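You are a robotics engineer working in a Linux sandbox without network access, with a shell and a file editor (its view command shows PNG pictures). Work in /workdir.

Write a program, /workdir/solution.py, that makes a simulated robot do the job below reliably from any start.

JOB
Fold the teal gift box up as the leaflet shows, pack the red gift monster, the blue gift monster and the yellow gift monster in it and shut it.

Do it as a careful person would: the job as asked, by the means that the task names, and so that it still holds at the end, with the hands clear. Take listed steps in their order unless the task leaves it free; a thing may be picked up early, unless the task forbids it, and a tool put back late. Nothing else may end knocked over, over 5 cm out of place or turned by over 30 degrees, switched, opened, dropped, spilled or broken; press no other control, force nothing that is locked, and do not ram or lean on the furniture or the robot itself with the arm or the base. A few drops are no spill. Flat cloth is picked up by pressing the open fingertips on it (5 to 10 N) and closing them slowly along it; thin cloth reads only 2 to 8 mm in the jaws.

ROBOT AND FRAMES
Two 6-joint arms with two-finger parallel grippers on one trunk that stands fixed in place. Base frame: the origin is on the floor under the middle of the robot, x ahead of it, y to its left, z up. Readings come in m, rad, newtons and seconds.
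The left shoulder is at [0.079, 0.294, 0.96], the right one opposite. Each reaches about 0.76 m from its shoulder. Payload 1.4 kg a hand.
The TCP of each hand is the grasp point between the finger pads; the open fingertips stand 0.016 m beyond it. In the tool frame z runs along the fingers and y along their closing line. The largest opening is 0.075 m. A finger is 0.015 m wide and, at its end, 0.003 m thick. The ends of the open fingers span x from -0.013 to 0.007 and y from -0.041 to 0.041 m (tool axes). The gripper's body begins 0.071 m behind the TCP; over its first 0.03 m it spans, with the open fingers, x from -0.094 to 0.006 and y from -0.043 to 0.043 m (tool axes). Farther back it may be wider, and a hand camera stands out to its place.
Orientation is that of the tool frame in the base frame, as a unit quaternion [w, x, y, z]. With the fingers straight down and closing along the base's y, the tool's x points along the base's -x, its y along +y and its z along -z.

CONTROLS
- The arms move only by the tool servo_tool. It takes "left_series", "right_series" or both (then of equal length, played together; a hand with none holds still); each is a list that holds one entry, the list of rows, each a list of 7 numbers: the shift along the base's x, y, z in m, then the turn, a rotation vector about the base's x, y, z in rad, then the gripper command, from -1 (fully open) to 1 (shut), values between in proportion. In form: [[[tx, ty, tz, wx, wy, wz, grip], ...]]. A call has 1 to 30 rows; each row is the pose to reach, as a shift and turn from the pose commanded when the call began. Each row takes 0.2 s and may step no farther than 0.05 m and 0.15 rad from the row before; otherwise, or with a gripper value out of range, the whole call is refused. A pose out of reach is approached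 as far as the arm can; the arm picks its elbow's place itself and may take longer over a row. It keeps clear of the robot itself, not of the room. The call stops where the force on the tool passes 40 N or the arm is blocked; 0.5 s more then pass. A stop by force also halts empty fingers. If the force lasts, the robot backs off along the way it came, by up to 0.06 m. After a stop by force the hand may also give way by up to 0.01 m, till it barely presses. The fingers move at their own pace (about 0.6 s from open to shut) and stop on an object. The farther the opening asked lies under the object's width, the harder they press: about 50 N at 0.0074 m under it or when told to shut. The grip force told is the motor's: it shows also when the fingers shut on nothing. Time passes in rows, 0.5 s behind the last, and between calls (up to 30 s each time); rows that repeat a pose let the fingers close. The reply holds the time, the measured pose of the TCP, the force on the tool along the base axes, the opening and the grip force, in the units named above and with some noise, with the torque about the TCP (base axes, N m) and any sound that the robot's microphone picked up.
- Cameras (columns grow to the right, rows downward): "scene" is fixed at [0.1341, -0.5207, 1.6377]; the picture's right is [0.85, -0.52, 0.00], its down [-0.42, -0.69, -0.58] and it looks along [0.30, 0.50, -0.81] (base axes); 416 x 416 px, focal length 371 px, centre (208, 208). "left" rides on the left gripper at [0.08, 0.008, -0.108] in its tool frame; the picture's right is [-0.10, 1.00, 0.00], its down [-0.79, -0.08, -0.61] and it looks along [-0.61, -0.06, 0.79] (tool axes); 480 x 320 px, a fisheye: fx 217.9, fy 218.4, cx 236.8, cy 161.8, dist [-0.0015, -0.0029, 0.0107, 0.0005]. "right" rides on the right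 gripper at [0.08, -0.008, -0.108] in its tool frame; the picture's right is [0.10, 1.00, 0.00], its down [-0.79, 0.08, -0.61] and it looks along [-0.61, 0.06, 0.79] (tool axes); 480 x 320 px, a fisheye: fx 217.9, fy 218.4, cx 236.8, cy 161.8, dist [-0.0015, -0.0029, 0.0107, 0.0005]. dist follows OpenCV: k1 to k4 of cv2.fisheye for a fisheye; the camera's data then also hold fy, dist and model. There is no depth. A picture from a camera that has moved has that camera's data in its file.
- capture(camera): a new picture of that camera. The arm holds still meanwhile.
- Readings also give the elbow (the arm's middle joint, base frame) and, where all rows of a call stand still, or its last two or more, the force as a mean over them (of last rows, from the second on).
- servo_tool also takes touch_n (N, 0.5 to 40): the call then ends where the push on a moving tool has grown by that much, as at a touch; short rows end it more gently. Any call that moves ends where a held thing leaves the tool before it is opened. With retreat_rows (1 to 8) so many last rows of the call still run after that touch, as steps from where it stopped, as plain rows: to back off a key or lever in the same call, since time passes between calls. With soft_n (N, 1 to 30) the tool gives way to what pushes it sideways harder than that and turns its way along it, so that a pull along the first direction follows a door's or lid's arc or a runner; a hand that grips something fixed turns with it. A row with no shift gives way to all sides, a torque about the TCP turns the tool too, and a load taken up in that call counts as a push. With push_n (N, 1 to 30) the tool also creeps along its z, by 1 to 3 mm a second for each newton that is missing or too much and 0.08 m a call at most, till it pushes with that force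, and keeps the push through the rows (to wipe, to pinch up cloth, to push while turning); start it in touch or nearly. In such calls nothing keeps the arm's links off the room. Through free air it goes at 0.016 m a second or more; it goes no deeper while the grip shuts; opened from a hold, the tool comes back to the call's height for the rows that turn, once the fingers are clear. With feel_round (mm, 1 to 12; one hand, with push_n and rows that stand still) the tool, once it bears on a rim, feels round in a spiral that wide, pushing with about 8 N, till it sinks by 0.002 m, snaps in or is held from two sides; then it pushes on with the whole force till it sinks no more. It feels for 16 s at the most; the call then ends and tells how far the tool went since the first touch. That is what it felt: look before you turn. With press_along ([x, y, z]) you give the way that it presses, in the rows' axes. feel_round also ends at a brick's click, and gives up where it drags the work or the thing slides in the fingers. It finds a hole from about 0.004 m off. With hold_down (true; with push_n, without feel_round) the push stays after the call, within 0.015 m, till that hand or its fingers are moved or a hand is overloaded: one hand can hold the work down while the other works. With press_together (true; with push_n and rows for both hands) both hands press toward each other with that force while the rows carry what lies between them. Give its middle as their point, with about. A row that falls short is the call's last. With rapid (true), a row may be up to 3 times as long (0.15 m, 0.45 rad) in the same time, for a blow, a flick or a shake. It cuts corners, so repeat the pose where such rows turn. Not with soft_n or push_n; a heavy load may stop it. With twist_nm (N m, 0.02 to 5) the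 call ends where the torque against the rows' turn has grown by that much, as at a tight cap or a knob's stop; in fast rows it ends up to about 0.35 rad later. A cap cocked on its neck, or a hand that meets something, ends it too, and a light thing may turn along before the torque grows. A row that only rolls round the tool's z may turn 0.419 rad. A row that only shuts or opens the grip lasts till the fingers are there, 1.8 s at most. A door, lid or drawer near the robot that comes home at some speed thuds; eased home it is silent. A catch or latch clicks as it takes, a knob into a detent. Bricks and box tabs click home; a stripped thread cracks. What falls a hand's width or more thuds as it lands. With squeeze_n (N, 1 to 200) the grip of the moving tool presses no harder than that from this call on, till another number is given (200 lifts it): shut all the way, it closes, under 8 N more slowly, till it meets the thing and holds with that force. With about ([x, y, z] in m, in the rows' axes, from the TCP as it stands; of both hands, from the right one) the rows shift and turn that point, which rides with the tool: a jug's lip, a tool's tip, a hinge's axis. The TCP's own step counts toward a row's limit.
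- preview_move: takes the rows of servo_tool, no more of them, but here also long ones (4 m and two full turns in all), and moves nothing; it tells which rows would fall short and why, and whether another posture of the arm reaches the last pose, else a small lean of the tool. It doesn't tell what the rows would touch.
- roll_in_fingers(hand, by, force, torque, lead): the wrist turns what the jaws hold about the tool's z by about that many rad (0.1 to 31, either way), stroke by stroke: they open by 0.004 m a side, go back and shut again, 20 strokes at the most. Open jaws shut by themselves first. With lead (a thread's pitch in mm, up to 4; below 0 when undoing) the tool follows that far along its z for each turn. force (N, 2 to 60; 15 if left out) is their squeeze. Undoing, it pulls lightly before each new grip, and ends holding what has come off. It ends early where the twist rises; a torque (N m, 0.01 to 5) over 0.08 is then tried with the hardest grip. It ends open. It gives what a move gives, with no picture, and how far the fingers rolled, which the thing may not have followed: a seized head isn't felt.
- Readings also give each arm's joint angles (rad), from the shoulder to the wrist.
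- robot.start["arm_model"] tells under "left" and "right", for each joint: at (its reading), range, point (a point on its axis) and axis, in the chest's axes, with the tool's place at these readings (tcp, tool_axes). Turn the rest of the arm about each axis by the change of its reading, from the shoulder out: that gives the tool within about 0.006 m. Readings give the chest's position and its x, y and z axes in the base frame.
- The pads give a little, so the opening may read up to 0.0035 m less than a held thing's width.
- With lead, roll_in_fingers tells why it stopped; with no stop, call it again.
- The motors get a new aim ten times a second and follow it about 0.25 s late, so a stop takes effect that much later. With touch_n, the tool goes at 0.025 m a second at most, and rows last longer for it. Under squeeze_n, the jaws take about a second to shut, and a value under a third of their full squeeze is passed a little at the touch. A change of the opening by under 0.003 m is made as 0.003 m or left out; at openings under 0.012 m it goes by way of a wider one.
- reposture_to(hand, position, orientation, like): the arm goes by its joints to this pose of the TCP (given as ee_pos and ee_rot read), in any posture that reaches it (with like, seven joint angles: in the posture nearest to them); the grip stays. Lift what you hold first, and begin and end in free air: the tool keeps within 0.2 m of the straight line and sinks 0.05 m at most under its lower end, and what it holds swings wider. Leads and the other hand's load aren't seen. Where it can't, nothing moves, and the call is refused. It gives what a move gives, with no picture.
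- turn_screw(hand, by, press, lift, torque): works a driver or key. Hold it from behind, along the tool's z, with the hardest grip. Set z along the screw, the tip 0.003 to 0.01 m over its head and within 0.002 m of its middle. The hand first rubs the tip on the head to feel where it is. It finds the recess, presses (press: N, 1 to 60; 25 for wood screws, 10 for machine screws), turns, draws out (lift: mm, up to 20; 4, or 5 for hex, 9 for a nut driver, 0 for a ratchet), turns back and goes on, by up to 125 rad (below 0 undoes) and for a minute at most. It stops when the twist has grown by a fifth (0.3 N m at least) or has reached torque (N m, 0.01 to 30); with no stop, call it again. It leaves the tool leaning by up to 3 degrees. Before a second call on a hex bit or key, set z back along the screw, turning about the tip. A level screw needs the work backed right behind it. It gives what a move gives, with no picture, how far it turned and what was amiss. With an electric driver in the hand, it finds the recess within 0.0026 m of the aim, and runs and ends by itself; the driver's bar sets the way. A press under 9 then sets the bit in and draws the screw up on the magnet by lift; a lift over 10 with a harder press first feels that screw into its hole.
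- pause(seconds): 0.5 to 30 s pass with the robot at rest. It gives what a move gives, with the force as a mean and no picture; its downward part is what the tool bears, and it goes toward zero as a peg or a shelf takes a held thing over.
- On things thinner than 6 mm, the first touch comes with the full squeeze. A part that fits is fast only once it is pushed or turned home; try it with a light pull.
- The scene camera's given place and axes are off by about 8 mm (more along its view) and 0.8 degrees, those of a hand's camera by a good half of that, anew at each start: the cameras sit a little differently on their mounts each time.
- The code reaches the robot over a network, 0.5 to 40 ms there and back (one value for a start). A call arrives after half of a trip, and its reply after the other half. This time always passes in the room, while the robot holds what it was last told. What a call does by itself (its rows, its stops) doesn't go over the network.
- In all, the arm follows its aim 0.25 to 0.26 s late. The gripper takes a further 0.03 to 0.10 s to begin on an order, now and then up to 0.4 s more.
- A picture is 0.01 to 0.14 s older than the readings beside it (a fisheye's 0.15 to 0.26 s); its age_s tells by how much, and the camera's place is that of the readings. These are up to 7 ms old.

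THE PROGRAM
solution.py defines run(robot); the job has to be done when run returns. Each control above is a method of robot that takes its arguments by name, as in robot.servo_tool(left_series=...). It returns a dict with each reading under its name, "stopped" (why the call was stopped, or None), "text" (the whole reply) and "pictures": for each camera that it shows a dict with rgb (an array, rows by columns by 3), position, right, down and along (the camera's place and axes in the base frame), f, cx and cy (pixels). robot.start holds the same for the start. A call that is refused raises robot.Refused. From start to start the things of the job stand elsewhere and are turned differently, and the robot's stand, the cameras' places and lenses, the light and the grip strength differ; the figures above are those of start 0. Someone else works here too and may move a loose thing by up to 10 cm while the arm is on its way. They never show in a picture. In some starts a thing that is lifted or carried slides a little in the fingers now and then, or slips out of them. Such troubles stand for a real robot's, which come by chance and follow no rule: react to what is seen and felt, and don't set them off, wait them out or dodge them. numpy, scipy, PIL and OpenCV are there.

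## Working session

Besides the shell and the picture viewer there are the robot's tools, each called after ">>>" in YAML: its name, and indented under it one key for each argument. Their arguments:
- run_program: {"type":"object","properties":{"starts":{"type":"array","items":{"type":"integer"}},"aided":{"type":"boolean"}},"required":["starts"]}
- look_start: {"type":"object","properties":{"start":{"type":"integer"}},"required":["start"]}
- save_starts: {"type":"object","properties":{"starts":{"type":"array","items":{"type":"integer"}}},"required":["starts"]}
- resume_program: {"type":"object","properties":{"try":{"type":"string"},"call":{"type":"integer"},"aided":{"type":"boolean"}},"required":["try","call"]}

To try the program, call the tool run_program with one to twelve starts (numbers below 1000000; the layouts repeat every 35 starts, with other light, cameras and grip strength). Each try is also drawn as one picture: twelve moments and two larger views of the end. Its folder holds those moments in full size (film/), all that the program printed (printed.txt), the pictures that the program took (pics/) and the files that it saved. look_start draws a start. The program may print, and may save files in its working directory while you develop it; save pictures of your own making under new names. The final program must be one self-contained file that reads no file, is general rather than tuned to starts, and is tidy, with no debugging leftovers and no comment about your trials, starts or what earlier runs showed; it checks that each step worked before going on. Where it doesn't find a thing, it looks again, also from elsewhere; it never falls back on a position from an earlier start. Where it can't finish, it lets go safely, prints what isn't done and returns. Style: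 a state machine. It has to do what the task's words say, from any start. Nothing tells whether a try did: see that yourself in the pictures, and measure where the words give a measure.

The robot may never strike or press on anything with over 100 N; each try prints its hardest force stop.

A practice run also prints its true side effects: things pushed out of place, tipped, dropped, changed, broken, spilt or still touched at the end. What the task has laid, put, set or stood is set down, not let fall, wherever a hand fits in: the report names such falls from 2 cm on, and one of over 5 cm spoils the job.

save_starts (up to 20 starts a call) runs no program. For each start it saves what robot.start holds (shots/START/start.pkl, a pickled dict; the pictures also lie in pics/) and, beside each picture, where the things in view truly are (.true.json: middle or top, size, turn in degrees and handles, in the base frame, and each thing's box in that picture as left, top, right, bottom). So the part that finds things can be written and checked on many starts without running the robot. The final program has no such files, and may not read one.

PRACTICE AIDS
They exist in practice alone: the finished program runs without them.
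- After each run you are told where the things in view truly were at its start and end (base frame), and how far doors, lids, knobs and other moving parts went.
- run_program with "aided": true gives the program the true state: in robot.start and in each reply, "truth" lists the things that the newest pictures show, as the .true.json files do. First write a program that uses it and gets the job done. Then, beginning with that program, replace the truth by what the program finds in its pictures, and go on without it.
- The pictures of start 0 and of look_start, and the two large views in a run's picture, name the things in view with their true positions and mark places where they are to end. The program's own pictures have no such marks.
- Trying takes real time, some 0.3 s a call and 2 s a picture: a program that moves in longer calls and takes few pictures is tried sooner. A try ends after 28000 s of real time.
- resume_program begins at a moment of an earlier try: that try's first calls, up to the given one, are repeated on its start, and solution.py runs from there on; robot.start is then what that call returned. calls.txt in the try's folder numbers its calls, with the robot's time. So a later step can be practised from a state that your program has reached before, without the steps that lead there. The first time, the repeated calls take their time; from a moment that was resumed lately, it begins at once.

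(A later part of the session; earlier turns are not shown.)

```bash
cd /workdir; wc -l src/*.py; cat src/a_geom.py src/b_arm.py
```

```text
  100 src/a_geom.py
  260 src/b_arm.py
   99 src/c_box.py
  175 src/d_sight.py
  197 src/e_eyes.py
   97 src/f_table.py
  548 src/g_job.py
  106 src/z_dev.py
 1582 total
import re
from copy import copy
from itertools import product

import cv2
import numpy as np
from scipy.ndimage import map_coordinates
from scipy.optimize import least_squares
from scipy.spatial import cKDTree
from scipy.spatial.transform import Rotation

# Lengths are in millimetres, angles in degrees and forces in newtons unless said otherwise.
TABLE = 740.0
EYE = np.eye(3)


class Halt(Exception):
    """A step cannot be carried on."""


def sin(a):
    return np.sin(np.radians(a))


def cos(a):
    return np.cos(np.radians(a))


def wrap(a):
    return (a + 180) % 360 - 180


def norm(v):
    return np.linalg.norm(v, axis=-1)


def unit(v):
    return v / (norm(v)[..., None] + 1e-12)


def dot(a, b):
    return (a * b).sum(-1)


def expr(w):
    """Rotation matrix of a rotation vector in radians."""
    return cv2.Rodrigues(np.asarray(w, float))[0]


def logr(R):
    return Rotation.from_matrix(R).as_rotvec()


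def rot(x=0.0, y=0.0, z=0.0):
    return expr(np.radians([x, y, z]))


def aim(tilt=0.0, pitch=0.0, roll=0.0, yaw=0.0):
    """Tool orientation in the box's axes. At zero the fingers point down and close along x, with the
    camera to the front; tilt swings them toward +x, pitch toward +y, roll turns the camera toward +x."""
    return rot(z=yaw) @ rot(y=-tilt) @ rot(x=pitch) @ rot(z=90 + roll) @ np.diag([-1.0, 1.0, -1.0])


class Frame:
    """A rigid frame."""

    def __init__(self, R=EYE, p=(0, 0, 0)):
        self.R, self.p = np.array(R, float), np.array(p, float)

    def __call__(self, points):
        return self.p + np.asarray(points, float) @ self.R.T

    def local(self, points):
        return (np.asarray(points, float) - self.p) @ self.R

    def sub(self, R=EYE, at=(0, 0, 0)):
        return Frame(self.R @ R, self(at))

    def turned(self, R, about):
        return self.sub(R, about - R @ about)

    def __matmul__(self, other):
        return self.sub(other.R, other.p)

    def inverse(self):
        return Frame(self.R.T, -self.p @ self.R)

    def nudged(self, twist):
        """Shifted and turned (radians) along its own axes."""
        return self.sub(expr(twist[3:]), twist[:3])

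    def twist_to(self, other):
        return np.r_[self.local(other.p), logr(self.R.T @ other.R)]


WORLD = Frame()


def on_table(x, y, yaw):
    return Frame(rot(z=yaw), (x, y, TABLE))


# ---------------------------------------------------------------- arms

JOINTS = [0, 1, 3, 4, 5, 6]
STIFFNESS = np.array([80, 80, 80, 10, 10, 10]) * 1e3    # N mm per radian
OPEN = 75.0
ELBOW_BENT = 0.4    # radians; a straighter elbow gains no reach
MAX_LEAD = 125.0    # a command much farther from the tool than this counts as blocked


def meets_trunk(tool, margin=0):
    x, _, z = tool([(80, 0, -115), (0, 0, 0), (-20, 35, -90), (-20, -35, -90), (-44, 0, -170)]).T
    return np.any((x < 196 + margin) & (z < 878 + margin))


class Chain:
    """Kinematics of one arm; joint angles are in radians."""

    def __init__(self, model, chest):
        self.points = (np.array(model["point"])[JOINTS] + chest) * 1000
        axes = np.array(model["axis"])[JOINTS]
        self.axes = axes / norm(axes)[:, None]
        self.zero = np.array(model["at"])[JOINTS]
        self.low, self.high = np.array(model["range"])[JOINTS].T
        self.low[2] = ELBOW_BENT
        self.tool = Frame(expr(logr(np.array(model["tool_axes"]).T)), (np.array(model["tcp"]) + chest) * 1000)

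    def links(self, q):
        """The tool's frame, and each joint's place and axis."""
        R, t, points, axes = EYE, np.zeros(3), np.empty((6, 3)), np.empty((6, 3))
        for i in range(6):
            points[i], axes[i] = R @ self.points[i] + t, R @ self.axes[i]
            R = R @ expr(self.axes[i] * (q[i] - self.zero[i]))
            t = points[i] - R @ self.points[i]
        return Frame(R @ self.tool.R, R @ self.tool.p + t), points, axes

    def pose(self, q):
        return self.links(q)[0]

    def jacobian(self, q, point=(0, 0, 0)):
        tool, points, axes = self.links(q)
        return np.cross(axes, tool(point) - points).T

    def solve(self, goal, q, point=(0, 0, 0), margin=0.04):
        """Joint angles that bring this point of the tool to its goal, the tool leaning where it must.
        With them come the distance and the angle (degrees) that are left."""
        low, high, target = self.low + margin, self.high - margin, goal(point)
        for i in range(80):
            tool, points, axes = self.links(q)
            weight = 200 if i < 20 else 25
            e = np.r_[target - tool(point), weight * logr(goal.R @ tool.R.T)]
            J = np.vstack([np.cross(axes, tool(point) - points).T, weight * axes.T])
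            pull = J.T @ e
            J = J * ~((q <= low) & (pull < 0) | (q >= high) & (pull > 0))
            dq = np.linalg.solve(J.T @ J + (1 + 0.05 * e @ e + 30 * norm(e[:3])) * np.eye(6), J.T @ e)
            if e @ e < 1e-4 or i > 20 and np.abs(dq).max() < 1e-4:
                break
            q = np.clip(q + dq * min(1, 0.4 / np.abs(dq).max()), low, high)
        return q, norm(e[:3]), np.degrees(norm(e[3:]) / weight)


class Way:
    """A way-point: a point of the hand goes to `at` in `frame`, with the tool turned as R and pushing with `push`.
    `finger` picks that point: the middle of the tips (0), the tip on the tool's +y (1) or -y (-1) side."""

    def __init__(self, frame, at, R, gap=None, finger=0, push=(0, 0, 0), point=(0, 0, 16), step=40, turn=8, rows=1, stay=0, slack=10, at_tray=False):
        self.at, self.R, self.push = frame(at), frame.R @ R, frame.R @ np.array(push, float)
        self.gap, self.finger, self.point, self.at_tray = gap, finger, np.array(point, float), at_tray
        self.step, self.turn, self.rows, self.stay, self.slack = step, np.radians(turn), rows, stay, slack

    def offset(self, gap):
        return self.point + (0, self.finger * gap / 2, 0)

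    def tool(self):
        return Frame(self.R, self.at - self.R @ self.offset(self.gap or 0))


class Arm:
    """One arm: its calibration, and commands that allow for its soft, rubbing joints."""

    def __init__(self, name, start):
        self.name, self.side = name, -1 if name == "left" else 1
        self.chain = Chain(start["arm_model"][name], start["chest position"])
        self.offset, self.reach = np.zeros(6), np.array([0, 0, -4.0])
        self.q, self.table = self.chain.zero, None
        self.read(start)
        self.gap = self.opening
        self.anchor()

    def read(self, reply):
        w, x, y, z = reply[self.name + "_ee_rot"]
        self.told = Frame(Rotation.from_quat([x, y, z, w]).as_matrix(), np.array(reply[self.name + "_ee_pos"]) * 1000)
        self.before, self.q = self.q, np.array(reply[self.name + "_joint angles"])[JOINTS]
        self.opening = reply[self.name + "_opening"] * 1000

    def anchor(self):
        """Take the measured pose as the commanded one, as the robot does after a stop."""
        self.sent, self.sent_q, self.goal = self.told, self.q.copy(), self.q.copy()
        self.sense, self.trim, self.load = np.zeros(6), np.zeros(6), np.zeros(6)
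        self.push = np.zeros(3)

    def pose(self, q=None):
        """Where the tool truly is at these joint readings."""
        return self.chain.pose((self.q if q is None else q) + self.offset).sub(at=self.reach)

    def solve(self, frame, q, point=(0, 0, 16)):
        q, miss, lean = self.chain.solve(frame.sub(at=-self.reach), q + self.offset, point + self.reach)
        return q - self.offset, miss, lean

    def friction(self, q):
        """How far each joint trails its command, in radians."""
        tool, points, _ = self.chain.links(q)
        centres = np.array([points[2], points[3], points[4], points[5] + 50 * tool.R[:, 2]])
        weight = (norm((centres - points[0])[:, :2]) - 20) @ [7.4, 7.4, 8.8, 6.9]
        return np.array([0.004, 3e-6 * weight, 0.019, 0.019, 0.015, 0.014])

    def plan(self, ways):
        """Rows of (joint angles, push, push's joint lead, gap) through the way-points."""
        q, push, gap, rows = self.goal, self.push, self.gap, []
        tool = self.pose(q)
        for way in ways:
            start, turn = tool(way.offset(gap)), logr(way.R @ tool.R.T)
            last_gap = gap if way.gap is None else way.gap
            n = int(max(way.rows, np.ceil(norm(way.at - start) / way.step), np.ceil(norm(turn) / way.turn)))
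            for k in np.arange(1, n + 1) / n:
                R, g, f = expr(turn * k) @ tool.R, gap + (last_gap - gap) * k, push + (way.push - push) * k
                target = Frame(R, start + (way.at - start) * k - R @ way.offset(g))
                q, miss, lean = self.solve(target, q, way.offset(g))
                if miss > 2 or lean > (way.slack if k == 1 else 30):
                    raise Halt(f"the {self.name} hand cannot reach {target.p.round()}")
                load = self.chain.jacobian(q, way.offset(g) + self.reach).T @ f / STIFFNESS
                load *= min(1, MAX_LEAD / max(norm(self.chain.jacobian(q) @ load), 1))
                share = next((share for share in (1, 0.8, 0.6) if not meets_trunk(self.chain.pose(q + share * load))), None)
                if share is None:
                    raise Halt(f"the {self.name} hand would meet the trunk at {target.p.round()}")
                if self.table and self.table.in_the_way(target, self.chain.links(q)[1], way.at_tray):
                    raise Halt(f"the {self.name} arm would come too near something at {target.p.round()}")
                load = share * load
                rows.append((q, f, load, g))
            rows += rows[-1:] * way.stay
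            tool, push, gap = self.pose(q), way.push, last_gap
        return rows

    def can(self, ways):
        try:
            return bool(self.plan(ways))
        except Halt:
            return False

    def command(self, q, push, load, gap):
        change = q - self.goal
        self.sense = np.clip(self.sense + change / 0.003, -1, 1)
        self.trim = self.trim * np.exp(-np.abs(change) / 0.15)
        self.goal, self.push, self.load, self.gap = q, push, load, gap
        return self.lead(q)

    def lead(self, q):
        return np.clip(q + self.sense * self.friction(q) + self.trim + self.load, self.chain.low + 0.01, self.chain.high - 0.01)

    def force(self, lag):
        """The push of the fingertips that this lag of the joints amounts to."""
        weights = 1 / self.friction(self.q).clip(0.008)
        J = (self.chain.jacobian(self.q, (0, 0, 16)) / STIFFNESS * weights).T
        return np.linalg.lstsq(J, lag * weights, rcond=None)[0]

    def observe(self, limit):
        """Take what the joints trail by, beyond their friction, into the next commands."""
        lag, rub, moved = self.sent_q - self.q - self.load, self.friction(self.q), self.q - self.before
        self.trim = np.where(np.abs(moved) > 0.002, lag - np.sign(moved) * rub, np.clip(self.trim, lag - rub, lag + rub))
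        self.trim *= min(1, limit / max(norm(self.force(self.trim)), 0.01))

    def follow(self, q, push, load, gap):
        self.goal, self.push, self.load, self.gap = q, push, load, gap
        self.sense = np.clip((q - self.q) / 0.003, -1, 1)
        return self.lead(q)

    def error(self):
        return self.pose(self.goal).p - self.pose().p


class Rig:
    """Both arms, moved together."""

    def __init__(self, robot):
        self.robot, self.reply, self.clicks = robot, robot.start, 0
        self.arms = self.left, self.right = Arm("left", robot.start), Arm("right", robot.start)

    def twin(self):
        """A copy that only plans its moves."""
        twin = copy(self)
        twin.robot, twin.arms = None, (copy(self.left), copy(self.right))
        twin.left, twin.right = twin.arms
        return twin

    def plans(self, paths):
        """The arms' rows, of one length."""
        plans = {arm: arm.plan(ways if isinstance(ways, list) else [ways]) or [(arm.goal, arm.push, arm.load, arm.gap)]
                 for arm, ways in paths.items()}
        return [{arm: plan[min(i, len(plan) - 1)] for arm, plan in plans.items()} for i in range(max(map(len, plans.values())))]

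    def move(self, paths, hold=0, laden=False):
        """Go through the way-points at one go."""
        steps = self.plans(paths)
        self.play([{arm: (arm.command(*row), row[3]) for arm, row in step.items()} for step in steps + steps[-1:] * hold], laden)

    def track(self, paths, limit=5):
        """Go row by row, and make up for whatever holds the hands back, up to `limit` newtons."""
        for step in self.plans(paths):
            for arm in step:
                arm.observe(limit)
            self.play([{arm: (arm.follow(*row), row[3]) for arm, row in step.items()}])

    def settle(self, *arms, within=1.5, tries=2, limit=2):
        for _ in range(tries):
            off = {arm: [] for arm in arms if norm(arm.error()) > within}
            if off:
                self.track(off, limit)

    def play(self, steps, laden=False):
        """Send rows of joint angles and gaps. Unless `laden`, it is no matter if something leaves the jaws."""
        if not self.robot:
            for arm in steps[-1]:
                arm.q, arm.opening = arm.goal, max(arm.gap, 2)
        while steps and self.robot:
            steps = self.in_short_rows(steps)
            done = self.send(steps[:30])
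            stop = self.reply["stopped"] or next((key for key in self.reply if " hand " in key), None)
            if stop and (laden or "left the tool" not in stop):
                for arm in steps[0]:
                    arm.anchor()
                raise Halt(f"the move was cut short ({stop})")
            steps = steps[done:]

    @staticmethod
    def in_short_rows(steps):
        rows, last = [], {arm: (arm.sent_q, arm.sent) for arm in steps[0]}
        for step in steps:
            for n in range(1, 60):
                parts = {arm: np.linspace(last[arm][0], q, n + 1)[1:] for arm, (q, _) in step.items()}
                poses = {arm: [last[arm][1]] + [arm.chain.pose(q) for q in part] for arm, part in parts.items()}
                if all(norm(a.p - b.p) < 48 and norm(logr(a.R @ b.R.T)) < 0.146 for p in poses.values() for a, b in zip(p, p[1:])):
                    break
            rows += [{arm: (parts[arm][i], step[arm][1]) for arm in step} for i in range(n)]
            last = {arm: (parts[arm][-1], poses[arm][-1]) for arm in step}
        return rows

    def send(self, rows):
        """One call of the robot; gives the number of rows that it got through."""
        def entry(arm, q, gap):
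            pose = arm.chain.pose(q)
            return [*((pose.p - arm.sent.p) / 1000).tolist(), *logr(pose.R @ arm.sent.R.T).tolist(), float(np.clip(1 - 2 * gap / OPEN, -1, 1))]
        self.reply = self.robot.servo_tool(**{arm.name + "_series": [[entry(arm, *row[arm]) for row in rows]] for arm in rows[0]})
        for arm in self.arms:
            arm.read(self.reply)
        self.clicks += str(self.reply.get("heard", "")).count("click")
        stop = re.search(r"row (\d+)", self.reply["stopped"] or "")
        for arm, (q, _) in rows[-1].items():
            arm.sent_q, arm.sent = (arm.q.copy(), arm.told) if stop else (q, arm.chain.pose(q))
        return max(1, int(stop[1]) - 1) if stop else len(rows)
```

```bash
cd /workdir; cat src/c_box.py src/f_table.py
```

```text
# ---------------------------------------------------------------- the box

# Box axes: origin under the base's middle, +x to the right, +y toward the lid.
# Each panel is given on the flat blank: parent, a point of its crease, the way from the crease outward, outline.
CARD = 3.0
MID = CARD / 2


def both_halves(half):
    return half + [(-x, y) for x, y in reversed(half)]


def blank_panels():
    panels = {
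        "base": (None, None, None, both_halves([(89, -74), (89, 74)])),
        "front wall": ("base", (0, -74), (0, -1), both_halves([(90, -123.5), (90, -74)])),
        "wall top": ("front wall", (0, -123.5), (0, -1), both_halves([(86, -130), (86, -123.5)])),
        "inner wall": ("wall top", (0, -130), (0, -1),
                       both_halves([(33, -176), (33, -179), (66, -179), (66, -176), (83, -176), (85.5, -130)])),
        "back wall": ("base", (0, 74), (0, 1), both_halves([(88.5, 74), (88.5, 123)])),
        "lid": ("back wall", (0, 123), (0, 1), both_halves([(84.5, 123), (84.5, 261)])),
        "lid flap": ("lid", (0, 261), (0, 1), both_halves([(79, 261), (68, 301)]))}
    right = {
        "side": ("base", (89, 0), (1, 0), [(89, -71), (138, -71), (138, 71), (89, 71)]),
        "front ear": ("side", (114, -71), (0, -1), [(92, -71), (92, -129), (126, -129), (136, -109), (136.5, -71)]),
        "back ear": ("side", (114, 71), (0, 1), [(92.5, 71), (136.5, 71), (136, 107), (126, 127), (92.5, 127)]),
        "lid wing": ("lid", (84.5, 190), (1, 0),
                     [(84.5, 129), (93, 132), (104, 142), (115, 156), (125.5, 175), (125.5, 238), (84.5, 254)])}
    for s, hand in (-1, "left "), (1, "right "):
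        for name, (parent, pivot, out, outline) in right.items():
            panels[hand + name] = (hand + parent if parent == "side" else parent, (s * pivot[0], pivot[1]),
                                   (s * out[0], out[1]), [(s * x, y) for x, y in outline[::s]])
    return panels


PANELS = blank_panels()
CREASES = [name for name in PANELS if name != "base"]


def rim_points(outline):
    """Points a few millimetres apart along an outline, and its direction there."""
    corners = np.c_[outline, np.full(len(outline), MID)]
    points, along = [], []
    for a, b in zip(corners, np.roll(corners, -1, 0)):
        n = int(norm(b - a) // 5) + 1
        points += list(a + (b - a) * (np.arange(n)[:, None] + 0.5) / n)
        along += [unit(b - a)] * n
    turn = np.sign(cv2.contourArea(np.float32(outline), True))
    return np.array(points), np.array(along) * turn


def lineage(name):
    return [] if name == "base" else lineage(PANELS[name][0]) + [name]


RIMS = [rim_points(panel[3]) for panel in PANELS.values()]
RIM_PANEL = np.concatenate([np.full(len(points), i) for i, (points, _) in enumerate(RIMS)])
MOVED_BY = np.array([[name in lineage(panel) for name in CREASES] for panel in PANELS])


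class Box:
    """The box's place on the table and the angle of each crease."""

    def __init__(self, x, y, yaw, angles=None):
        self.place = np.array([x, y, wrap(yaw)], float)
        self.angles = {name: 0.0 for name in CREASES} | (angles or {})
        self.frame = on_table(*self.place)
        self.frames = {"base": self.frame}

    def bent(self, angles):
        return Box(*self.place, self.angles | angles)

    def moved(self, place):
        return Box(*place, self.angles)

    def panel(self, name, angle=None):
        """The frame that takes points of the flat blank to where this panel has them."""
        if angle is None:
            if name not in self.frames:
                self.frames[name] = self.panel(name, self.angles[name])
            return self.frames[name]
        parent, pivot, out, _ = PANELS[name]
        return self.panel(parent).turned(rot(out[1] * angle, -out[0] * angle), np.array([*pivot, MID]))

    def rim(self):
        """Points along all panels' edges."""
        return np.vstack([self.panel(name)(points) for name, (points, _) in zip(PANELS, RIMS)])

    def rim_axes(self):
        """At each of those points, the edge's direction and the panel's normal."""
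        along = np.vstack([along @ self.panel(name).R.T for name, (_, along) in zip(PANELS, RIMS)])
        return along, np.array([self.panel(name).R[:, 2] for name in PANELS])[RIM_PANEL]

    def hinges(self):
        """A point on each crease and its axis."""
        creases = [(self.panel(parent), pivot, out) for parent, pivot, out, _ in map(PANELS.get, CREASES)]
        return np.array([(F((*pivot, MID)), F.R @ (out[1], -out[0], 0)) for F, pivot, out in creases]).transpose(1, 0, 2)


# ---------------------------------------------------------------- the table and what lies on it

CELL = 5
XS, YS = np.arange(100, 1000, CELL), np.arange(-500, 950, CELL)
CELLS = np.stack(np.meshgrid(XS, YS, [TABLE], indexing="ij"), -1)[:, :, 0]
TRAY = np.array([125, 55])    # half its length and width
HAND = np.array([*product((7, -44, -94), (-45, 45), (-60, -90)), *product((-75, -13), (-31, 31), (-130, -190)), *product((7, -42), (-30, 30), [-20]),
                 *product([96], (-18, 18), (-102, -128)), (0, 0, 16)])    # points on a hand, in its own frame


def beyond_tray(tray, points):
    """How far these points lie outside a tray at this place."""
    out = np.abs(on_table(*tray).local(points)[..., :2]) - TRAY
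    return norm(out.clip(0)) + out.max(-1).clip(None, 0)


class Table:
    """The table's front edge, the wall at its left end, the foot of the leaflet, and the place of the tray."""

    def __init__(self, pictures, box):
        votes, steps = np.zeros(CELLS.shape[:2], np.float32), []
        for picture in pictures:
            uv = picture.project(CELLS)
            bare = at_pixels(picture.bare(), uv)
            votes += bare
            light = np.log(at_pixels(picture.rgb.sum(-1), uv) + 60)
            seen = (bare[3:] & bare[2:-1])[:, np.abs(YS - 100) < 350]
            step = (np.abs(light[2:-1] - light[:-3]) > 0.12)[:, np.abs(YS - 100) < 350]
            steps.append([(step & seen).sum(1), seen.sum(1)])
        votes = cv2.medianBlur(votes, 3)
        rim = box.rim()
        covered = np.zeros(votes.shape, np.uint8)
        for i in range(len(PANELS)):
            cv2.fillPoly(covered, [np.int32((rim[RIM_PANEL == i, 1::-1] - (YS[0], XS[0])) / CELL + 0.5)], 1)
        free = np.maximum((votes / (0.6 * cv2.dilate(votes, disc(14)) + 1)).clip(0, 1), cv2.dilate(covered, disc(1)))
        self.tray = self.find_tray(free)
        stepped, seen = np.sum(steps, 0)
        edges = XS[1:-2][(stepped > 0.45 * seen + 20) & (XS[1:-2] < rim[:, 0].min() + 15)]
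        self.edge = max(edges, default=XS[0])
        self.wall = YS[(free[np.abs(XS - 500) < 100].mean(0) > 0.5) & (YS > 0)].max()
        blocked = (free[:, np.abs(YS - 150) < 200] < 0.5).mean(1) > 0.15
        self.leaflet = min(XS[blocked & (XS > 650)], default=XS[-1])

    @staticmethod
    def find_tray(free):
        """The oblong of the tray's size that is least like the table, with table all round it."""
        patch = np.stack(np.meshgrid(*[np.arange(-32, 33) * CELL] * 2, [TABLE], indexing="ij"), -1)[:, :, 0]
        within = (np.abs(CELLS[..., 0] - 430) < 250) & (np.abs(CELLS[..., 1] + 130) < 280)
        found = []
        for yaw in np.arange(-90, 90, 3):
            out = beyond_tray((0, 0, yaw), patch)
            inside, around = out < -2, (out > 2) & (out < 22)
            score = cv2.filter2D(free, -1, around / around.sum() - inside / inside.sum()) * within
            found.append((score.max(), *CELLS.reshape(-1, 3)[score.argmax(), :2], yaw))
        score, *place = max(found)
        return np.array(place) if score > 0.25 else None

    def crowding(self, box, places):
        """How much the box's rim lacks in clearance at each of these places."""
        x, y, _ = box.frame.local(box.rim())[::4].T
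        px, py, yaw = np.moveaxis(places, -1, 0)[..., None]
        x, y = px + cos(yaw) * x - sin(yaw) * y, py + sin(yaw) * x + cos(yaw) * y
        room = (beyond_tray(self.tray, np.stack([x, y, 0 * x], -1)).min(-1), self.wall - y.max(-1), self.leaflet - x.max(-1),
                x.min(-1) / 3 - 20, (x.mean(-1) - self.edge) / 3)
        return sum((25 - gap).clip(0) ** 2 for gap in room)

    def route(self, box, goal):
        """Places along which the box can be slid to its goal, turning on the way where there is room."""
        def shifted(places, by):
            x, y, yaw = np.moveaxis(places, -1, 0)
            return np.stack([x - by * sin(yaw), y + by * cos(yaw), yaw], -1)
        first, last, routes = shifted(box.place, 60), shifted(np.array(goal, float), 60), []
        vias = [(first + last)[:2] / 2] + [(x, y) for x in range(340, 600, 30) for y in range(100, 480, 40)]
        turn = wrap(last[2] - first[2])
        for turn in [turn] + [turn - 360 * np.sign(turn)] * int(abs(turn) > 130):
            for a, b in (0, 1), (0.5, 0.5), (0, 0.6), (0.4, 1), (0.2, 0.8):
                knots = np.array([[first, (*via, first[2] + a * turn), (*via, first[2] + b * turn), (*last[:2], first[2] + turn)] for via in vias])
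                places = shifted(np.concatenate([np.linspace(knots[:, i], knots[:, i + 1], 9, axis=1)[:, 1:] for i in range(3)], 1), -60)
                lengths = norm(np.diff(knots, axis=1) * (1, 1, 2)).repeat(8, 1) / 8
                costs = ((self.crowding(box, places) + 30) * lengths).sum(1)
                routes.append((costs.min(), places[costs.argmin()]))
        places = min(routes, key=lambda route: route[0])[1]
        gone = np.r_[0, np.cumsum(norm(np.diff(np.vstack([box.place, places]), axis=0) * (1, 1, 3)) + 1e-6)]
        marks = np.linspace(0, gone[-1], int(gone[-1] / 20) + 3)
        return np.array([np.interp(marks, gone, column) for column in np.vstack([box.place, places]).T]).T

    def bears(self, box, panel):
        return box.rim()[RIM_PANEL == list(PANELS).index(panel), 0].min() > self.edge

    def in_the_way(self, tool, joints, at_tray):
        """Whether an arm so posed comes too near the wall, the leaflet or, unless it works there, the tray's load."""
        points = tool(HAND)
        x, y, z = points.T - [[0], [0], [TABLE]]
        over_tray = not at_tray and self.tray is not None and np.any(z < np.interp(beyond_tray(self.tray, points), (-20, 0, 10, 11), (48, 22, 14, -99)))
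        return over_tray or max(y.max() + 30, joints[:, 1].max() + 100) > self.wall or np.any(x - 0.25 * z > self.leaflet - 15)
```

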